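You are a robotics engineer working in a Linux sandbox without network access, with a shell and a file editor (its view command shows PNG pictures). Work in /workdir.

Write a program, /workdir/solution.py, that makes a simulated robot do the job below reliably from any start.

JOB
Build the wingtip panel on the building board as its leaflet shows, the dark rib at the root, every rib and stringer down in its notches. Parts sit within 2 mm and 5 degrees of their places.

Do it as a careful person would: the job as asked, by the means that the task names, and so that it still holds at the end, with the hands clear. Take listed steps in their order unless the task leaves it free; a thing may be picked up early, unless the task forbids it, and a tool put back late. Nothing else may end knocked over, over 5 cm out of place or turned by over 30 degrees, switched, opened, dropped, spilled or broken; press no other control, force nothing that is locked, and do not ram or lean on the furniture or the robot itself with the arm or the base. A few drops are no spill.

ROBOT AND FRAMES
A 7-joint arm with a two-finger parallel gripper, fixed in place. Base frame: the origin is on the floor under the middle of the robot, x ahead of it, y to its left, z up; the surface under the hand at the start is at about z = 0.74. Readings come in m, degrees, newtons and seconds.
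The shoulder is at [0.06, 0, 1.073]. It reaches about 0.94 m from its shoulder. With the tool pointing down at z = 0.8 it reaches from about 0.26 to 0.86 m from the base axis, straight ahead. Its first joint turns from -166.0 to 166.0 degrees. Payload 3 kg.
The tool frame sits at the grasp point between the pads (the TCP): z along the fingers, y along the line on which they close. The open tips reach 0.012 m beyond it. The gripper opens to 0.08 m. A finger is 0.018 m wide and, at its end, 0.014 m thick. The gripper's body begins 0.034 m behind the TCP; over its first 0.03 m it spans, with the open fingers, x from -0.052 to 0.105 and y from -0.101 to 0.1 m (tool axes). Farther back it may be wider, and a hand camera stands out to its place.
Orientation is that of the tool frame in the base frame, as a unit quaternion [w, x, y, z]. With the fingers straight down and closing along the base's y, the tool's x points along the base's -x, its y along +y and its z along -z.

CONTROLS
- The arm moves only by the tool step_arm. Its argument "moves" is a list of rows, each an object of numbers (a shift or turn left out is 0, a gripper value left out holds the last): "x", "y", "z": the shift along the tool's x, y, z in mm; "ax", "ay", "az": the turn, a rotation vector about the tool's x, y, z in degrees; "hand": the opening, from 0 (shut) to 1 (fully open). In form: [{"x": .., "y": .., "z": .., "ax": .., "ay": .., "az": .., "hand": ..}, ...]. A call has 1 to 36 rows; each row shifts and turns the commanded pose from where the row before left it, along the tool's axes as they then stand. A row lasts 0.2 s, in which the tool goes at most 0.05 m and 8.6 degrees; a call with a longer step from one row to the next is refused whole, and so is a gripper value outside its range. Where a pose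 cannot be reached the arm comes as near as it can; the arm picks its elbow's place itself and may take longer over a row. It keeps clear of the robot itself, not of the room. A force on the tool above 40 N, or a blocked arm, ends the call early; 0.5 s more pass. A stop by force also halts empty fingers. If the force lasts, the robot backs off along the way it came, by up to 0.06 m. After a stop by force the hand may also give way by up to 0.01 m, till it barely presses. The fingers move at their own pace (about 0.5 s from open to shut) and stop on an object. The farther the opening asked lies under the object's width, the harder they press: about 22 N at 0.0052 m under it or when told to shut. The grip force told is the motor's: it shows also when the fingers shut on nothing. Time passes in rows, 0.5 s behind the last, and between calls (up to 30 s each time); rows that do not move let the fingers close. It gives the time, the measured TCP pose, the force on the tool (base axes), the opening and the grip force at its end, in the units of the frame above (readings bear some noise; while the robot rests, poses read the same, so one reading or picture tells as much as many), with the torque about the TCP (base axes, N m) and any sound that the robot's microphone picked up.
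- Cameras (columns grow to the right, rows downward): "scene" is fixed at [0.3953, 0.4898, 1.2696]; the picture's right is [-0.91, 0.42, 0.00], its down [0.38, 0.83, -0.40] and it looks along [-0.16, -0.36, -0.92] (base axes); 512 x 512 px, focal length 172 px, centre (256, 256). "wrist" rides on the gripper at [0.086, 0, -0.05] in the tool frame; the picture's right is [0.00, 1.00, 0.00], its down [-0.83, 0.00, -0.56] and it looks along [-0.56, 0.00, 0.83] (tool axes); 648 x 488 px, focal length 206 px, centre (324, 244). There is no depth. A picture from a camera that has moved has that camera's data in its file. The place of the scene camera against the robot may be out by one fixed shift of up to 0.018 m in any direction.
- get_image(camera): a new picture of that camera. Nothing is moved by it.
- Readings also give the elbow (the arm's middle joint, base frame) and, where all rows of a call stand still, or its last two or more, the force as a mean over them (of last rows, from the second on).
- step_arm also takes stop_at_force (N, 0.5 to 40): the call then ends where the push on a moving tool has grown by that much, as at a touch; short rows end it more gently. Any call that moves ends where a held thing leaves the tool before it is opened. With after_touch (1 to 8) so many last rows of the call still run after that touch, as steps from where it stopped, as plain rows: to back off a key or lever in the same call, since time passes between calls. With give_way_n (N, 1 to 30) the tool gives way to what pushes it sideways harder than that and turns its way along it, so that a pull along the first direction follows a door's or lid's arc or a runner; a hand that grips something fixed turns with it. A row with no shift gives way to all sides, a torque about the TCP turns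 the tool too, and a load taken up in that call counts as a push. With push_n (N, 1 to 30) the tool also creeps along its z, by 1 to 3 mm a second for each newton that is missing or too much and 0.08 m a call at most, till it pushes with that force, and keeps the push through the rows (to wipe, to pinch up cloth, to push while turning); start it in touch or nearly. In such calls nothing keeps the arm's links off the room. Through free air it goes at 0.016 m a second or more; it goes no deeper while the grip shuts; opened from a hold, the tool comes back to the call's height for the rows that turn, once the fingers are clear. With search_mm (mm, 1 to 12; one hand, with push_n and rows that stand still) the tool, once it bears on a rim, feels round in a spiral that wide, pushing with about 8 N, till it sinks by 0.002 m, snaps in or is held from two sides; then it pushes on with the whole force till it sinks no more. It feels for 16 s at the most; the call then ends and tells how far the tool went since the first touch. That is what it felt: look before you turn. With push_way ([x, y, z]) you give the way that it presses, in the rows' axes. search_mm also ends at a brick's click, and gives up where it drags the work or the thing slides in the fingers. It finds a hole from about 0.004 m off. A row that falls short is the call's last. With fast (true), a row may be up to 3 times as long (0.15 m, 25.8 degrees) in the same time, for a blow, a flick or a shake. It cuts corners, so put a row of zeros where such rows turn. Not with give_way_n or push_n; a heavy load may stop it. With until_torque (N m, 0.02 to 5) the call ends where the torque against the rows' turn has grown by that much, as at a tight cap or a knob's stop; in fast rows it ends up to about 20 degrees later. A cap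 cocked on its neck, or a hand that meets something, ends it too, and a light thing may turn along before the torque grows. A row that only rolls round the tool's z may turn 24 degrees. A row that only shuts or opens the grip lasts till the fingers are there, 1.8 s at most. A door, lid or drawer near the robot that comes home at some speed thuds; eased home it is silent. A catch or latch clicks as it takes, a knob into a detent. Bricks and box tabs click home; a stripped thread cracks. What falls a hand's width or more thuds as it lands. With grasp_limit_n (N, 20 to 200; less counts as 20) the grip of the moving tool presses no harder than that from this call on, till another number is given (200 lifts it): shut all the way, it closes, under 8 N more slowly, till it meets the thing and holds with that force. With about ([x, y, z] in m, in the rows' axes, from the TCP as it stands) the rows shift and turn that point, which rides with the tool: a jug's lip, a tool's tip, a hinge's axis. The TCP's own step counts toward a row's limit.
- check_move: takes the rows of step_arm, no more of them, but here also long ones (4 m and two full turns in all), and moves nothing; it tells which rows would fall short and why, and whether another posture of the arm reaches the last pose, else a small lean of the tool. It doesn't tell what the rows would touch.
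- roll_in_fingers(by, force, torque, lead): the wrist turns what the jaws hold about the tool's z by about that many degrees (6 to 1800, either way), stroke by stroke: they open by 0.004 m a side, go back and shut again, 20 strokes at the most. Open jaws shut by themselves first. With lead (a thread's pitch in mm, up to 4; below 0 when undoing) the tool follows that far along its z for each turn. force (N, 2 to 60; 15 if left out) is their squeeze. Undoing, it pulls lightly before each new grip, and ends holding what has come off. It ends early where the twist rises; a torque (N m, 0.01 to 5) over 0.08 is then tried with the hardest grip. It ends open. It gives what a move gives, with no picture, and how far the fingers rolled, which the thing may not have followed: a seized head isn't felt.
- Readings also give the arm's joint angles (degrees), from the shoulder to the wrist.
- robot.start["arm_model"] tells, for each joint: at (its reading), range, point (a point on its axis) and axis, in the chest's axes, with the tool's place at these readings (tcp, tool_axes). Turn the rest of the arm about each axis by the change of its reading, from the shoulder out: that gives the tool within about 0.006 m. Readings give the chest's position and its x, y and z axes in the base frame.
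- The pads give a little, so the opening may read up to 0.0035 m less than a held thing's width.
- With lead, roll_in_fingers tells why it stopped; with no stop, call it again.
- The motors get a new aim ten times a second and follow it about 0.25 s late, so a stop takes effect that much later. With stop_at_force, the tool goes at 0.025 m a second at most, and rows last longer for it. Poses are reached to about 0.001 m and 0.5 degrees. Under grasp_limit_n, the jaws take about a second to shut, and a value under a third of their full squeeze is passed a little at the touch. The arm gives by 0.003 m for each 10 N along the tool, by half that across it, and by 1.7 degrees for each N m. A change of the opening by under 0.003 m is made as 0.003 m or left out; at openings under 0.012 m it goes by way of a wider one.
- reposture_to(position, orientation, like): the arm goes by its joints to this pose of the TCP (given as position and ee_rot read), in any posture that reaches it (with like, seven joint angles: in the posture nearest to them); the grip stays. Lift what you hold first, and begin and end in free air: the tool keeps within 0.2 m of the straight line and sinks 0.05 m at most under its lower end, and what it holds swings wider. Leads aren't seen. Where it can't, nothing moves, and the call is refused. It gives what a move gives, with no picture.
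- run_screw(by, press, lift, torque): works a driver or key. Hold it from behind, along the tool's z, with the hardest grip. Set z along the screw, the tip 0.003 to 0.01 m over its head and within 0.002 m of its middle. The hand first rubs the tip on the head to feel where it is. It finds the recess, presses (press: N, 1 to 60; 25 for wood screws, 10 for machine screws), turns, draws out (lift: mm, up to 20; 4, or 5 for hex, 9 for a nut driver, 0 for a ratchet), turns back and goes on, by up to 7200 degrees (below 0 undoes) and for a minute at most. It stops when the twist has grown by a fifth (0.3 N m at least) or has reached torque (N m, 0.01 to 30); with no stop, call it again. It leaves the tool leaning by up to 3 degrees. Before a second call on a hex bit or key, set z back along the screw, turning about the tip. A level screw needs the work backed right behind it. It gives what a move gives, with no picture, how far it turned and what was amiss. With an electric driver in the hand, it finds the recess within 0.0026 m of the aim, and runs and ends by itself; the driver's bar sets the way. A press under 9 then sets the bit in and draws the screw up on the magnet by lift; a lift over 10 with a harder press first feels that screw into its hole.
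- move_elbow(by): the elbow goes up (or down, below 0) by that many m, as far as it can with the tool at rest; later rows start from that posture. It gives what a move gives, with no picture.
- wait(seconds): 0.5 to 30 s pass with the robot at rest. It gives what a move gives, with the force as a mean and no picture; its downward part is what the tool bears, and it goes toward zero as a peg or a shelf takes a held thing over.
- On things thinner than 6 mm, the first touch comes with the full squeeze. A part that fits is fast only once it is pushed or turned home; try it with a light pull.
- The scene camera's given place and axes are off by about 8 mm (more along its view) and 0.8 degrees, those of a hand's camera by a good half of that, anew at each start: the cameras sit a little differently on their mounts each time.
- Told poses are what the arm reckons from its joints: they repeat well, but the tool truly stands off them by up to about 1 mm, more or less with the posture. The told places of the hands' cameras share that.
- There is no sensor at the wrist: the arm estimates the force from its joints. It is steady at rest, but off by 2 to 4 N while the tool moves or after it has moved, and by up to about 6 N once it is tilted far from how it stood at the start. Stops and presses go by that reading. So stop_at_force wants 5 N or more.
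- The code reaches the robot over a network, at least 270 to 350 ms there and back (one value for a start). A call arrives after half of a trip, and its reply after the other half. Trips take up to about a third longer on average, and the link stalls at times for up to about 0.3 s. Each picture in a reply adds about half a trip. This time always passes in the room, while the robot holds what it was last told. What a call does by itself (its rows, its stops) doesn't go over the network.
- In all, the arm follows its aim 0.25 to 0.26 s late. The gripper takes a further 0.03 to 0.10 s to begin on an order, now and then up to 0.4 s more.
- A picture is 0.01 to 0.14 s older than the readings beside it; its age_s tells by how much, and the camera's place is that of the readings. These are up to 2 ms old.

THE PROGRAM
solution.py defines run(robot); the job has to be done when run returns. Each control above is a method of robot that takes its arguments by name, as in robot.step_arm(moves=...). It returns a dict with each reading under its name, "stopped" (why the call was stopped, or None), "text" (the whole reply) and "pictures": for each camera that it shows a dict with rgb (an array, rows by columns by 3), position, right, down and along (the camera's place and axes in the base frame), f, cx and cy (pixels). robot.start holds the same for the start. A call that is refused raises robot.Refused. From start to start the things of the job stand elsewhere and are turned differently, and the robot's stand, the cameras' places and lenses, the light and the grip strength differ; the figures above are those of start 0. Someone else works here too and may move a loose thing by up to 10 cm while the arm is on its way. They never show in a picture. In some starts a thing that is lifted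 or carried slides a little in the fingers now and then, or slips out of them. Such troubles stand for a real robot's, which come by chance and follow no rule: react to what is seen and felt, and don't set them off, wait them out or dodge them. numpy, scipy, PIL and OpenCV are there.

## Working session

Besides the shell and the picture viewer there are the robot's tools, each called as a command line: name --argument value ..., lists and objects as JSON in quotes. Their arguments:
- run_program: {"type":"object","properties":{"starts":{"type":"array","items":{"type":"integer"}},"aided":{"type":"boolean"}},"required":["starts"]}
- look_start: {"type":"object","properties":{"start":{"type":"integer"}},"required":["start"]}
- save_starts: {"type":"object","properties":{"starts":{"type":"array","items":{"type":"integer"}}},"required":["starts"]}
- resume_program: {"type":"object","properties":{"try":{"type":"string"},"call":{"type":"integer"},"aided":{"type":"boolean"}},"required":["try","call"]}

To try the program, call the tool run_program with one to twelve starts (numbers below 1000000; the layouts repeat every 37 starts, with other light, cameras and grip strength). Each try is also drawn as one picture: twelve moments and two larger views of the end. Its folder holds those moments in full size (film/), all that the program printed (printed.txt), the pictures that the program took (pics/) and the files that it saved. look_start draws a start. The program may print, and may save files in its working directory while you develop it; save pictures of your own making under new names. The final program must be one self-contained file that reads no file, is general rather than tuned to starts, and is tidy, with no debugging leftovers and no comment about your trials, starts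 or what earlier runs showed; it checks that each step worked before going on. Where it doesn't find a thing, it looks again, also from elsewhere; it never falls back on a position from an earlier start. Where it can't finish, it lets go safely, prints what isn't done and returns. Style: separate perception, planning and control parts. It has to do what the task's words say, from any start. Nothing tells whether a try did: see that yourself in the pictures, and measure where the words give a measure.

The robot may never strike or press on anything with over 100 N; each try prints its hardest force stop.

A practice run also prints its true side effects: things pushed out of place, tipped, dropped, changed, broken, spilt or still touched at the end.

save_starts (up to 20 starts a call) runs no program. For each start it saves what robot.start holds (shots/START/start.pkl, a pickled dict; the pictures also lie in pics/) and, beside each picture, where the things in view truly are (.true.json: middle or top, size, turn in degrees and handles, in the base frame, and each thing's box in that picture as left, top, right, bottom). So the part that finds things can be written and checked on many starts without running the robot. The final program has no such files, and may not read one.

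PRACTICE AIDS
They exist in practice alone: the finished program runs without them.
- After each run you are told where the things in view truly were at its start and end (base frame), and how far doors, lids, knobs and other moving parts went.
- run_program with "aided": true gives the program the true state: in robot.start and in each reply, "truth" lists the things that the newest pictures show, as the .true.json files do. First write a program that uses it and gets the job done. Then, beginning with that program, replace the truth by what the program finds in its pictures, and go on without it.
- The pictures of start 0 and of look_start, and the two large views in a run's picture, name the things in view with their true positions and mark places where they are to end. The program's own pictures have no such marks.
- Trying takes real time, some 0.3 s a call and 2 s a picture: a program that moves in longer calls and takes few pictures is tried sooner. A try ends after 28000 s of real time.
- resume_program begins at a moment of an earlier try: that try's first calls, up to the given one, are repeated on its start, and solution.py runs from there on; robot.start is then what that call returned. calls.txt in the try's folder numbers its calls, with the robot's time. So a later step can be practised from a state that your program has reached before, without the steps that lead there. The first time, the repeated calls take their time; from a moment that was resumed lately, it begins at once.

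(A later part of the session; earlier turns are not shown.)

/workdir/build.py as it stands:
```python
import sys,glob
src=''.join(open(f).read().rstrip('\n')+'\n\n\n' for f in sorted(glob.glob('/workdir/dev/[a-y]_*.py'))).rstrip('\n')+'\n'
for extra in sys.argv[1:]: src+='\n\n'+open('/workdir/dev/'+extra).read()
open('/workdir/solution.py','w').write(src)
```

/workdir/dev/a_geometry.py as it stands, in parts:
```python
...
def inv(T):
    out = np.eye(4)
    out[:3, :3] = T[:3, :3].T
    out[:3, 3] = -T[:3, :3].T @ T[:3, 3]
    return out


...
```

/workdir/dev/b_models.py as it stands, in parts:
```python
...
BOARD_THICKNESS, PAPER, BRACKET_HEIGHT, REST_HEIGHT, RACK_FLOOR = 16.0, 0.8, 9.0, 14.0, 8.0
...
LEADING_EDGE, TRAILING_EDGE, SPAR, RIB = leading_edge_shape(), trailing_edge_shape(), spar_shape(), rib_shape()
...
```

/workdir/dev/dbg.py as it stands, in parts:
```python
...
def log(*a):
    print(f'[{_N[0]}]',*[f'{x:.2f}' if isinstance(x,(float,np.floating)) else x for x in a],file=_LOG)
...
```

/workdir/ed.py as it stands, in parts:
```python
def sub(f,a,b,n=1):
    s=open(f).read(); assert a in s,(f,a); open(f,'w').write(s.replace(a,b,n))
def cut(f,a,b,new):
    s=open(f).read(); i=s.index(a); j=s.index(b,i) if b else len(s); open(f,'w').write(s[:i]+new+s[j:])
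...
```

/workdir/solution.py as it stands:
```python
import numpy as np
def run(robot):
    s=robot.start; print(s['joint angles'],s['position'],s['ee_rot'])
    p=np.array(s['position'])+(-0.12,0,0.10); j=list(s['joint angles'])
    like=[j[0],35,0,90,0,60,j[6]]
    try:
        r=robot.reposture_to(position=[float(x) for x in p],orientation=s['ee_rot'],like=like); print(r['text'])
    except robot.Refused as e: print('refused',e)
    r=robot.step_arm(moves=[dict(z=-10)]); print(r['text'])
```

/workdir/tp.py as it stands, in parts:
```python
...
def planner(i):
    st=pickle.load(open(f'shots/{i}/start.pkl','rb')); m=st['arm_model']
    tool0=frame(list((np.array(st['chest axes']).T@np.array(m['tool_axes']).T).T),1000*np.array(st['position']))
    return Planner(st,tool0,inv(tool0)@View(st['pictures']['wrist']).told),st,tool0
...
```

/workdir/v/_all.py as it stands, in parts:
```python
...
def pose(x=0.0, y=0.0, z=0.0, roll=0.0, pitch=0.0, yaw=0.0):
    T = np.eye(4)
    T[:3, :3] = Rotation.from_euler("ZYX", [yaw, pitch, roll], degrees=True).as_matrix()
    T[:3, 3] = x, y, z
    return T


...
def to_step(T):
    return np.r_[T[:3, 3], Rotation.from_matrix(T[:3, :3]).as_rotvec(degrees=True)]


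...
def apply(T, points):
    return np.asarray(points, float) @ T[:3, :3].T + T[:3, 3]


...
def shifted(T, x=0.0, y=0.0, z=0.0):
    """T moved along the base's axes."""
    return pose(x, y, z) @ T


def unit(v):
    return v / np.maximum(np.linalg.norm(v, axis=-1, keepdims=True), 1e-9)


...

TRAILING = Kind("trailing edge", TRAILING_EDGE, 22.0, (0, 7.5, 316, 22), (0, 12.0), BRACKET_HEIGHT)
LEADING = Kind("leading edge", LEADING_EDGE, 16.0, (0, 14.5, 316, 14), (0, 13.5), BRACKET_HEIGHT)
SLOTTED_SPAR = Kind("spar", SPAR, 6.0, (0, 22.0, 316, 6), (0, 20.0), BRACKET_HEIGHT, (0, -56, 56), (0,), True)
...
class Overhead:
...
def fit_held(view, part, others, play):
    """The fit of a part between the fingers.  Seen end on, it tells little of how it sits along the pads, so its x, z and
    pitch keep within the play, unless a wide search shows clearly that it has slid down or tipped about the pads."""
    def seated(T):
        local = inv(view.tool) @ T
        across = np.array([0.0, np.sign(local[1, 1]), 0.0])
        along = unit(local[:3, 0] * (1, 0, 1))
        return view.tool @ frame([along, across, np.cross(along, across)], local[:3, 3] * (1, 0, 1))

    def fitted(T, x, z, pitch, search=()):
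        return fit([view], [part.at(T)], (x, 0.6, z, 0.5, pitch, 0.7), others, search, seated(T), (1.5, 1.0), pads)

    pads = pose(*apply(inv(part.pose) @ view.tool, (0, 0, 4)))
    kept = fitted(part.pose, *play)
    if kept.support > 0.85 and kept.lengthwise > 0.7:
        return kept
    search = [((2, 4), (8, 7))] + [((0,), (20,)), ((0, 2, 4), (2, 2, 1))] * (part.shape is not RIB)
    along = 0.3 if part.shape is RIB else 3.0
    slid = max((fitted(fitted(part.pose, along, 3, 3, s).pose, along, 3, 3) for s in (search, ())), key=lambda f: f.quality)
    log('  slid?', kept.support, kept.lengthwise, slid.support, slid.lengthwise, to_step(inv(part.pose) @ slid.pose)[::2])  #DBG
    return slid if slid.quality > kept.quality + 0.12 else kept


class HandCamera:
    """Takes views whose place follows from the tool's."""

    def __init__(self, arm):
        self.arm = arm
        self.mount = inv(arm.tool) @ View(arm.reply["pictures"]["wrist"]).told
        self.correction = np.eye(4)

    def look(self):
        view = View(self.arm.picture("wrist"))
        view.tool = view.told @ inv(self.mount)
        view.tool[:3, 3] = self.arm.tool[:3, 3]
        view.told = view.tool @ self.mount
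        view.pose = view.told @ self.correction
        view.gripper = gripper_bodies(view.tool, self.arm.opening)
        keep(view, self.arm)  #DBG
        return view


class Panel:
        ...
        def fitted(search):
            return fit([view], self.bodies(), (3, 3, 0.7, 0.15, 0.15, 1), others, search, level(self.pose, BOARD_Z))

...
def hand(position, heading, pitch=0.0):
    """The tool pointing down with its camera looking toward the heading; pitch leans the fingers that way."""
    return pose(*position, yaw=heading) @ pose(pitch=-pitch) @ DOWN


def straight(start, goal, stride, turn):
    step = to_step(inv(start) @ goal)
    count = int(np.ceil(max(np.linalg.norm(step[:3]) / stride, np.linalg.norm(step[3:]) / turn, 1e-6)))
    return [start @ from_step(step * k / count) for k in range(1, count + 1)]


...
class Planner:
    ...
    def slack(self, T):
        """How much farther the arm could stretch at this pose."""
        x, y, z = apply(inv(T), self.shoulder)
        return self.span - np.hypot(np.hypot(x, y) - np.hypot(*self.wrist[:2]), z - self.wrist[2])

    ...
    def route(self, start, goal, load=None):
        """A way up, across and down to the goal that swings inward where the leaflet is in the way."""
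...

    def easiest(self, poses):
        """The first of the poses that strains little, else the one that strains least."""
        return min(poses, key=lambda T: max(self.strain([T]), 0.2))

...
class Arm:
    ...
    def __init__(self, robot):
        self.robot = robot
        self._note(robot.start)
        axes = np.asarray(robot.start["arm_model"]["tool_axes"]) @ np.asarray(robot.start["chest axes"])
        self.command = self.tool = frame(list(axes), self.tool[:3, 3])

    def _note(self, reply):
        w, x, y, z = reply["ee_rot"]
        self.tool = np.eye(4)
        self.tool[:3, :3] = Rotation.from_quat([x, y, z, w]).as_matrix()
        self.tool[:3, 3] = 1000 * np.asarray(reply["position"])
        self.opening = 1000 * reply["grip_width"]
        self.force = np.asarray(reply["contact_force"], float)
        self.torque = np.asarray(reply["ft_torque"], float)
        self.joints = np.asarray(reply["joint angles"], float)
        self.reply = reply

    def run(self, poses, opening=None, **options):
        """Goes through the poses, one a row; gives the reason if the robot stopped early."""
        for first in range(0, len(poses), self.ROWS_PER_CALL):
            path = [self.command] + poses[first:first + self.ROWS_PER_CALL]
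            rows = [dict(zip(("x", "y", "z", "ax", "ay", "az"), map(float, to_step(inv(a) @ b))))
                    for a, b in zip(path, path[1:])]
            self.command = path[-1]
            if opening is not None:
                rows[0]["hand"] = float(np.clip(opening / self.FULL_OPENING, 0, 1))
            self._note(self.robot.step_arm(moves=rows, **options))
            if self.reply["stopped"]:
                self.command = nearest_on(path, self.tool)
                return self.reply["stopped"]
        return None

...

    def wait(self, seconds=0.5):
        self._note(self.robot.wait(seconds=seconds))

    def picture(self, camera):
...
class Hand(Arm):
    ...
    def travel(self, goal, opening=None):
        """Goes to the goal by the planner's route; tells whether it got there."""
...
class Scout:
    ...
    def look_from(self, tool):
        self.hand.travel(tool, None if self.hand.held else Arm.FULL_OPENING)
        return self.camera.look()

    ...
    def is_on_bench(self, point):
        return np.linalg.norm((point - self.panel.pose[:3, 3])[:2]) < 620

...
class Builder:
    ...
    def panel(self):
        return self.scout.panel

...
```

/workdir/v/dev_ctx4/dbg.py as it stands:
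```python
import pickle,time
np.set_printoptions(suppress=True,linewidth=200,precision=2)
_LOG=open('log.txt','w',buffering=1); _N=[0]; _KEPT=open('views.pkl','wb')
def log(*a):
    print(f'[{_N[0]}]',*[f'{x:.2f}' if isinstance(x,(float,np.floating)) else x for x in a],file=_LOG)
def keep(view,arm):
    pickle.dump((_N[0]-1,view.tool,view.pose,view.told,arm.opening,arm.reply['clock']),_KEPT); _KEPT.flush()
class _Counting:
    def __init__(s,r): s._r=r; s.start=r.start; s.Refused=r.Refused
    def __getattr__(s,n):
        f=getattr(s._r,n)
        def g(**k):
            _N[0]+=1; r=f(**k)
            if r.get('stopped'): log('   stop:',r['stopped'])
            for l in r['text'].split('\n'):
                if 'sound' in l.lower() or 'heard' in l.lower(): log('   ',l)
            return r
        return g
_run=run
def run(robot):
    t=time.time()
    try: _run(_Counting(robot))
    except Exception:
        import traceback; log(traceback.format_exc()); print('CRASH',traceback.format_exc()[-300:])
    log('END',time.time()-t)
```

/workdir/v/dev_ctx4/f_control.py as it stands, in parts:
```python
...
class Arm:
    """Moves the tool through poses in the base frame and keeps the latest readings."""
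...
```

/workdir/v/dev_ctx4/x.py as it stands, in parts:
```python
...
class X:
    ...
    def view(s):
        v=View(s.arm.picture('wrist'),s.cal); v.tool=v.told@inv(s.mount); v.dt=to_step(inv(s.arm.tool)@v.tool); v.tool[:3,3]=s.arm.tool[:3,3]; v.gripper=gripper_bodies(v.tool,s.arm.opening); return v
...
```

```bash
cd /workdir; cat ed.py sm.py slides.py rg.sh lib.py t2.py dev/e8.py dev/e8a.py
```

```text
def sub(f,a,b,n=1):
    s=open(f).read(); assert a in s,(f,a); open(f,'w').write(s.replace(a,b,n))
def cut(f,a,b,new):
    s=open(f).read(); i=s.index(a); j=s.index(b,i) if b else len(s); open(f,'w').write(s[:i]+new+s[j:])
A,B,C,D,E,F,G=['/workdir/dev/'+n for n in 'a_geometry.py b_models.py c_fit.py d_find.py e_plan.py f_control.py g_job.py'.split()]
import sys,glob,re,numpy as np
def nums(s): return [float(x) for x in re.findall(r'-?\d+\.?\d*(?:e-?\d+)?',s)]
for f in sorted(glob.glob(f'/workdir/runs/{sys.argv[1]}_*/log.txt'),key=lambda f:int(f.split('start')[1].split('/')[0])):
    seats=[];ev=[];ins={};fol=[1]
    for l in open(f):
        n=l[:l.find(']')+1]
        if '=====' in l: seats.append([l.split()[2][0],0,0])
        elif 'DOWN' in l and seats: seats[-1][1]+=1
        elif ' stuck' in l and seats: seats[-1][2]+=1
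        elif 'SETBACK' in l: ev.append(n+l.split('SETBACK')[1].strip()[:46])
        elif 'ASTRAY' in l: ev.append(n+'astray%.0f'%np.linalg.norm(nums(l[len(n):])[:3]))
        elif 'Traceback' in l: ev.append('CRASH')
        elif 'slid?' in l:
            x=nums(l[len(n):])
            if (x[2]+x[3]-x[0]-x[1])/2>0.12 and np.abs(x[4:7]).max()>1.5: ev.append(n+'slid%s(%.0f,%.0f,%.0f)'%(seats[-1][0],*x[4:7]))
        elif 'INSPECT' in l:
            k=l.split('INSPECT')[1].split(' mm')[0]; ins[k]=nums(l.split(' mm')[1])
        elif ' follow' in l: fol.append(nums(l[len(n):])[0])
        elif 'sound' in l.lower() or 'heard' in l.lower(): ev.append(l.strip()[:60])
    I=np.array([v[:8] for v in ins.values()]) if ins else np.zeros((1,8))
    print(f.split('/')[-2],' '.join(f'{a}{b}'+'!'*c for a,b,c in seats),'| max',np.abs(I[:,:6]).max(0).round(1),'sup %.2f fol %.2f'%(I[:,6].min(),min(fol)),'|',' '.join(ev[:9]),'...'*(len(ev)>9))
import sys,glob,re
def nums(s): return [float(x) for x in re.findall(r'-?\d+\.?\d*(?:e-?\d+)?',s)]
for f in sorted(glob.glob(f'/workdir/runs/{sys.argv[1]}_*/log.txt'),key=lambda f:int(f.split('start')[1].split('/')[0])):
    out=[];rib=False;last=None
    for l in open(f):
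        b=l[l.find(']')+1:]
        if '=====' in l: rib='rib' in l
        if not rib: continue
        if ' slide ' in l: last=nums(b)
        if 'DOWN' in l:
            if last: out.append('s%d(%.1f,%.1f)'%(last[0],last[3],last[4])); last=None
            x=nums(b); out.append('%.0f'%x[1])
        if ' sits' in l: out.append('OK%.1f|'%nums(b)[2])
        if ' stuck' in l: out.append('STUCK|')
    print(f.split('/')[-2],' '.join(out))
#!/bin/bash
# rg.sh run from to [width]
awk -v a=$2 -v b=$3 '{n=substr($1,2,length($1)-2)+0} /^\[/&&n>=a&&n<=b' runs/$1/log.txt | grep -v -e filled -e 'stop:' -e follow -e slot | sed 's/  */ /g; s/np.float..//g' | cut -c1-${4:-110}
import glob,pickle,json,time,sys
src=''.join(open(f).read() for f in sorted(glob.glob('/workdir/dev/[a-y]_*.py')))
open('/workdir/v/_all.py','w').write(src)
exec(compile(src,'/workdir/v/_all.py','exec'))
np.set_printoptions(suppress=True,linewidth=200,precision=2)
def loadpic(d,n):
    return list(pickle.load(open(f'{d}/{n}.pkl','rb'))['pictures'].values())[0]
def draw(view,groups,sc=2,crop=None,gain=1.3,others=()):
    im=cv2.resize(np.clip(view.rgb[...,::-1]*gain,0,255).astype(np.uint8),None,fx=sc,fy=sc,interpolation=cv2.INTER_CUBIC)
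    allb=list(groups)+list(others)
    for b in groups:
        o=Outline(view,[b],[x for x in allb if x is not b])
        if len(o)==0: continue
        off,tr=o.nearest(1.0)
        for p,w,f,t in zip(o.pixels,o.weights,off,tr):
            c=(255,128,0) if w<0.2 else (0,255,0) if t>0.25 and abs(f)<0.7 else (0,0,255)
            cv2.circle(im,tuple(int(x) for x in np.rint(((p+0.5)*sc-0.5)*16)),12,c,-1,cv2.LINE_AA,4)
    if crop: im=im[int(crop[1]*sc):int(crop[3]*sc),int(crop[0]*sc):int(crop[2]*sc)]
    return im
def tile(ims,cols,name='/workdir/v/a.png'):
    h=max(i.shape[0] for i in ims); w=max(i.shape[1] for i in ims)
    ims=[np.pad(i,((0,h-i.shape[0]),(0,w-i.shape[1]),(0,0))) for i in ims]
    while len(ims)%cols: ims.append(np.zeros_like(ims[0]))
    cv2.imwrite(name,np.vstack([np.hstack(ims[k:k+cols]) for k in range(0,len(ims),cols)]))
def log(*a): print(*a)
def runviews(run):
    out={}; f=open(f'/workdir/runs/{run}/views.pkl','rb')
    while True:
        try: n,tool,P,told,op,clock=pickle.load(f)
        except EOFError: return out
        out[n]=(tool,P,told,op,clock)
def RV(run,n):
    tool,P,told,op,clock=runviews(run)[n]
    fs=sorted(glob.glob(f'/workdir/runs/{run}/pics/*_wrist.png')); ns=sorted(runviews(run)); name=fs[1:][ns.index(n)]
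    j=json.load(open(name[:-3]+'json')); 
    v=View(dict(rgb=cv2.imread(name)[...,::-1],f=j.get('f'),cx=j.get('cx'),cy=j.get('cy'),right=j['right'],down=j['down'],along=j['along'],position=j['position']))
    v.tool,v.pose,v.told,v.gripper=tool,P,told,gripper_bodies(tool,op); v.name=name; return v
KINDS={k.name:k for k in (TRAILING,LEADING,SLOTTED_SPAR,PLAIN_RIB,DARK_RIB,SQUARE_STRINGER)}
def drops(prefix):
    out=[]
    for f in sorted(glob.glob(f'/workdir/runs/{prefix}_*/state_*.pkl'),key=lambda f:(f.split('/')[-2],int(f.split('state_')[1][:-4]))):
        s=pickle.load(open(f,'rb'))
        if 'views' in s: s['run']=f.split('/')[-2]; out.append(s)
    return out
def scene_of(s):
    P=Panel(s['board'])
    for seat,f in zip(P.seats,s['filled']): seat.filled=f
    loose=[Part(KINDS[n].shape,T,KINDS[n],q) for n,T,q in s['loose']]
    return P,loose
def truths(s):
    t=s['truth']; return t if isinstance(t,list) else t['things']
from lib import *
from multiprocessing import Pool
D=drops('027')
def one(i):
    s=D[i]; views=[RV(s['run'],n) for n in s['views']]; P,loose=scene_of(s); kind=KINDS[s['kind']]
    tool=views[0].tool; known=P.bodies()+loose
    held=hand((3,0,23.5),0); 
    yaw=yaw_of(s['board'])+90
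    part=kind.at(pose(*s['at'],yaw=yaw)); t=time.time()
    R=find_fallen(views[:2],part,known,110,40)
    out=f"{i} {s['run']} {s['kind']} t={time.time()-t:.0f}s"
    for r in R[:2]:
        m=apply(r.pose,RIB.middle); tt=min((x for x in truths(s) if 'rib' in x['name']),key=lambda x:np.linalg.norm(1000*np.array(x['centre'])-m))
        out+=f" | q {r.quality:.2f} roll {np.degrees(np.arctan2(r.pose[2,1],r.pose[2,2])):.0f} err {m-1000*np.array(tt['centre'])} tilt {tt['tilt']}"
    print(out,flush=True)
    c=views[0].project(apply(R[0].pose,RIB.middle)[None])[0][0]; x0,y0=int(np.clip(c[0]-80,0,488)),int(np.clip(c[1]-80,0,328))
    im=draw(views[0],[kind.at(R[0].pose)],2,(x0,y0,x0+160,y0+160),1.0,known); cv2.putText(im,str(i),(3,14),0,0.5,(0,255,255),1); return im
ids=[int(a) for a in sys.argv[1:]] or range(len(D))
tile(Pool(2).map(one,ids,1),6)
def run(robot):
    b=Builder(robot); b.scout.survey(); s=b.scout
    rng=np.random.default_rng(int(abs(robot.start['position'][1])*1e5)+SEED)
    plan=PLAN(rng)
    for seat,what in zip(b.panel.seats,plan):
        if what=='b': b.fill(seat)
        elif what=='d':
            try:
                log('=====',seat); b.take(seat); _DROP[0]=(min(rng.random()*1.1,0.999),seat.kind.width); b.set_down(seat)
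            except Slip:
                P=b.hand.tool[:3,3].copy(); centre,bearing=np.array([*P[:2],TABLE_Z+REST_HEIGHT]),b.planner.bearing(P)
                ns=[]
                for h,turns in ((260,(0,30,-30)),(220,(70,50)),(220,(-70,-50))):
                    s.look_at(centre,h,bearing+np.array(turns)); ns.append(_N[0]-1)
                dump(b,kind=seat.kind.name,at=P,views=ns); log('DROPPED',seat.kind.name,P)
            except Setback as e: log('SETBACK',e)
SEED=1
def PLAN(rng): return 'bbb'+''.join(rng.choice(['b','d'],6,p=[0.4,0.6]))+'d-'
```

```bash
cd /workdir; cp -r dev v/dev_ctx5; cat > /tmp/e.py <<'EOF'
from ed import *
sub(B,'''(0, 7.5, 316, 22), (0, 12.0), BRACKET_HEIGHT)''','''(0, 7.5, 316, 22), (0, 9.7), BRACKET_HEIGHT, caught=6.5)''')
sub(B,'''(0, 14.5, 316, 14), (0, 13.5), BRACKET_HEIGHT)''','''(0, 14.5, 316, 14), (0, 11.5), BRACKET_HEIGHT, caught=5.0)''')
sub(E,'''    def easiest(self, poses):''','''    def within_reach(self, T):
        """The pose, drawn toward the shoulder as far as the arm needs to be at ease."""
        inward = unit((self.shoulder - T[:3, 3]) * (1, 1, 0))
        return next((P for way in range(0, 900, 5) for P in [shifted(T, *(way * inward))] if self.slack(P) > 25), T)

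    def easiest(self, poses):''')
sub(G,'''self.hand.travel(tool, None if self.hand.held else Arm.FULL_OPENING)''','''self.hand.travel(self.planner.within_reach(tool), None if self.hand.held else Arm.FULL_OPENING)''')
sub(G,'''        return np.linalg.norm((point - self.panel.pose[:3, 3])[:2]) < 620''','''        return all(np.linalg.norm((point - middle)[:2]) < radius
                   for middle, radius in ((self.panel.pose[:3, 3], 620), (self.planner.shoulder, 900)))''')
sub(F,'''        """Goes through the poses, one a row; gives the reason if the robot stopped early."""
''','''        """Goes through the poses, one a row where a row is long enough; gives the reason if the robot stopped early."""
        poses = [T for a, b in zip([self.command] + poses, poses) for T in straight(a, b, 48.0, 8.4)]
''')
sub(F,'''    def wait(self, seconds=0.5):
        self._note(self.robot.wait(seconds=seconds))
''','''    def bend_elbow(self):
        """Takes an arm that has run into its full stretch back to an easy posture, higher and farther in."""
        inward = -unit(self.tool[:3, 3] * (1, 1, 0))
        x, y, z, w = Rotation.from_matrix(self.tool[:3, :3]).as_quat().tolist()
        self._note(self.robot.reposture_to(position=((self.tool[:3, 3] + 120 * inward + (0, 0, 100)) / 1000).tolist(),
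                                           orientation=[w, x, y, z], like=[self.joints[0], 35, 0, 90, 0, 60, self.joints[6]]))
        self.command = self.tool
''')
sub(F,'''        self.force = np.asarray(reply["contact_force"], float)
        self.torque = np.asarray(reply["ft_torque"], float)
        self.joints = np.asarray(reply["joint angles"], float)''','''        self.force = np.asarray(reply["contact_force"], float)  #DBG
        self.torque = np.asarray(reply["ft_torque"], float)  #DBG
        self.joints = [float(angle) for angle in reply["joint angles"]]''')
sub(F,'''            self.command = self.tool
            poses = straight(self.tool, goal, 40.0, 7.0)
        return False''','''            self.command = self.tool
            if self.joints[3] < 27:
                self.bend_elbow()
            poses = self.planner.route(self.command, goal, self.held)
        return False''')
sub(D,'''    search = [((2, 4), (8, 7))] + [((0,), (20,)), ((0, 2, 4), (2, 2, 1))] * (part.shape is not RIB)
''','''    search = [((2, 4), (8, 7))] + [((0,), (20,)), ((0, 2, 4), (2, 2, 1))] * (part.shape is not RIB)
''')
EOF
PYTHONPATH=. python3 /tmp/e.py; grep -n "out of reach\|reach" runs/027_start25/log.txt | head; grep -h "slid?" runs/02[2-6]_*/log.txt | wc -l; python3 sm.py 026; python3 sm.py 023
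```

```text
113:out of reach, approached a
123:out of reach, approached as 
133:out of reach, approached as
171:out of reach, approached 
181:out of reach, approache
191:out of reach, approached a
206:out of reach, approached
216:out of reach, approached 
226:out of reach, approached 
236:out of reach, approached 
939
026_start1 t1 l1 s1 d1 r1 r1 r1 r1 r1 s2 s0 s2 | max [0.7 0.7 0.4 2.1 0.4 0.3] sup 0.66 fol 0.65 | [307]the stringer is no longer where it was seen 
026_start12 t1 l1 s1 d1 r2 r2 r2 r2 r2 s3 s6! | max [0.5 0.7 0.7 1.1 0.3 0.3] sup 0.75 fol 0.63 | [289]slids(0,2,-1) [326]slids(1,2,-2) 
026_start16 t1 l1 s1 d1 r2 r1 r1 r2 r2 s2 s6! | max [0.5 0.5 0.6 1.7 0.2 0.3] sup 0.75 fol 0.62 | [286]slids(-0,4,-1) 
026_start18 t1 l1 s1 d1 r1 r1 r2 r2 r2 s2 s2 | max [0.3 0.5 0.5 0.8 0.1 0.1] sup 0.79 fol 0.72 |  
023_start0 t1 l1 s1 d1 r2 r2 r2 r1 r1 s2 s2 | max [0.6 0.5 0.9 0.9 0.5 0.4] sup 0.78 fol 0.63 |  
023_start1 t1 l1 s1 d2 r16!! r1 r1 r1 r1 s2 s2 | max [0.8 0.7 0.8 1.8 0.6 0.1] sup 0.72 fol 0.64 | [80]slids(0,-2,-0) [148]slidr(-0,-2,2) [164]slidr(2,1,-5) [182]slidr(1,1,-4) [260]slidr(2,-0,-1) [290]slidr(-0,-3,1) 
023_start5 t1 l1 s1 d2 r4 r4 r1 r1 r1 s2 s2 | max [0.4 0.6 0.7 1.5 0.4 0.1] sup 0.81 fol 0.67 | [262]slidr(2,-0,-1) 
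023_start7 t1 l1 s1 d1 r1 r1 r4 r1 r1 s2 s2 | max [0.5 0.6 0.6 1.8 0.2 0.3] sup 0.80 fol 0.69 | [26]slidt(0,-3,-0) [84]slids(-1,-6,4) [146]slidr(-0,-4,1) [216]slidr(2,-0,-1) 
023_start8 t1 l1 s1 d1 r2 r2 r4 r2 r1 s2 s2 | max [0.7 0.6 0.4 1.5 0.2 0.2] sup 0.00 fol 0.74 |  
023_start10 t1 l1 s1 d1 r2 r0 | max [0.5 0.9 0.8 1.3 0.3 0.2] sup 0.85 fol 0.64 | [78]slids(-0,-3,0) [153]the rib has slipped out of the fingers 
023_start12 t1 l1 s1 d49!!!!!!! | max [0.5 0.2 0.6 0.2 0.  0.1] sup 0.89 fol 0.60 | [112]slidd(-3,-6,2) [132]slidd(2,3,-2) [160]slidd(3,-2,-5) [186]slidd(1,1,-4) [204]slidd(1,3,-2) [206]slidd(-0,-2,-2) [224]slidd(3,1,-4) [226]slidd(-2,-1,-1) [244]slidd(3,1,-5) ...
023_start13 t1 l1 s1 d2 r1 r5 r2 r4 r1 s2 s6! | max [0.9 0.6 0.5 1.2 0.3 0.1] sup 0.80 fol 0.66 | [168]slidr(-1,-2,1) [256]slidr(2,-2,-0) 
023_start14 t1 l1 s1 d1 r1 r1 r1 r1 r1 s2 s2 | max [0.8 1.  0.9 2.7 0.3 0.3] sup 0.83 fol 0.74 |  
023_start15 t3 l1 s1 d11! r1 r18!! r15!! r4 r1 s2 s2 | max [0.6 0.4 0.7 1.1 0.2 0.2] sup 0.81 fol 0.70 | [154]slidd(1,1,-4) [192]slidr(-0,-4,1) [222]slidr(-0,-4,1) [238]slidr(1,-0,-4) [256]slidr(1,1,-4) [288]slidr(-0,-3,1) [312]slidr(2,0,-5) [338]slidr(2,0,-5) 
023_start16 t1 l1 s1 d16!! r1 r1 r1 r1 r1 s2 s4 | max [0.4 0.6 0.8 1.6 0.4 0.2] sup 0.75 fol 0.60 | [136]slidd(1,-1,-5) [140]slidd(0,-3,-2) [154]slidd(2,1,-4) 
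023_start17 t1 l1 s1 d1 r1 r1 r4 r3 r1 s2 s4 | max [0.9 0.9 0.6 0.7 0.5 0.3] sup 0.00 fol 0.63 | [94]slids(0,-2,-0) [228]slidr(-0,-4,1) [325]slids(-0,2,-2) 
```

```bash
cd /workdir; cat > /tmp/e.py <<'EOF'
from ed import *
cut(D,'''    pads = pose(*apply(inv(part.pose) @ view.tool, (0, 0, 4)))''','''class HandCamera''','''    def is_clear(seen):
        return seen.support > 0.85 and seen.lengthwise > 0.7

    pads = pose(*apply(inv(part.pose) @ view.tool, (0, 0, 4)))
    kept = fitted(part.pose, *play)
    along = 0.3 if part.shape is RIB else 3.0
    if part.shape is not RIB and not is_clear(kept):
        drawn = fitted(fitted(part.pose, along, *play[1:], [((0,), (20,))]).pose, along, *play[1:])
        kept = drawn if drawn.quality > kept.quality + 0.12 else kept
    if is_clear(kept):
        return kept
    search = [((2, 4), (8, 7))] + [((0,), (20,)), ((0, 2, 4), (2, 2, 1))] * (part.shape is not RIB)
    slid = max((fitted(fitted(part.pose, along, 3, 3, s).pose, along, 3, 3) for s in (search, ())), key=lambda f: f.quality)
    log('  slid?', kept.support, kept.lengthwise, slid.support, slid.lengthwise, to_step(inv(part.pose) @ slid.pose)[::2])  #DBG
    return slid if slid.quality > kept.quality + 0.12 else kept


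''')
EOF
PYTHONPATH=. python3 /tmp/e.py; python3 build.py dbg.py; python3 -c "import ast;ast.parse(open('solution.py').read())"
```

```text
(no output)
```

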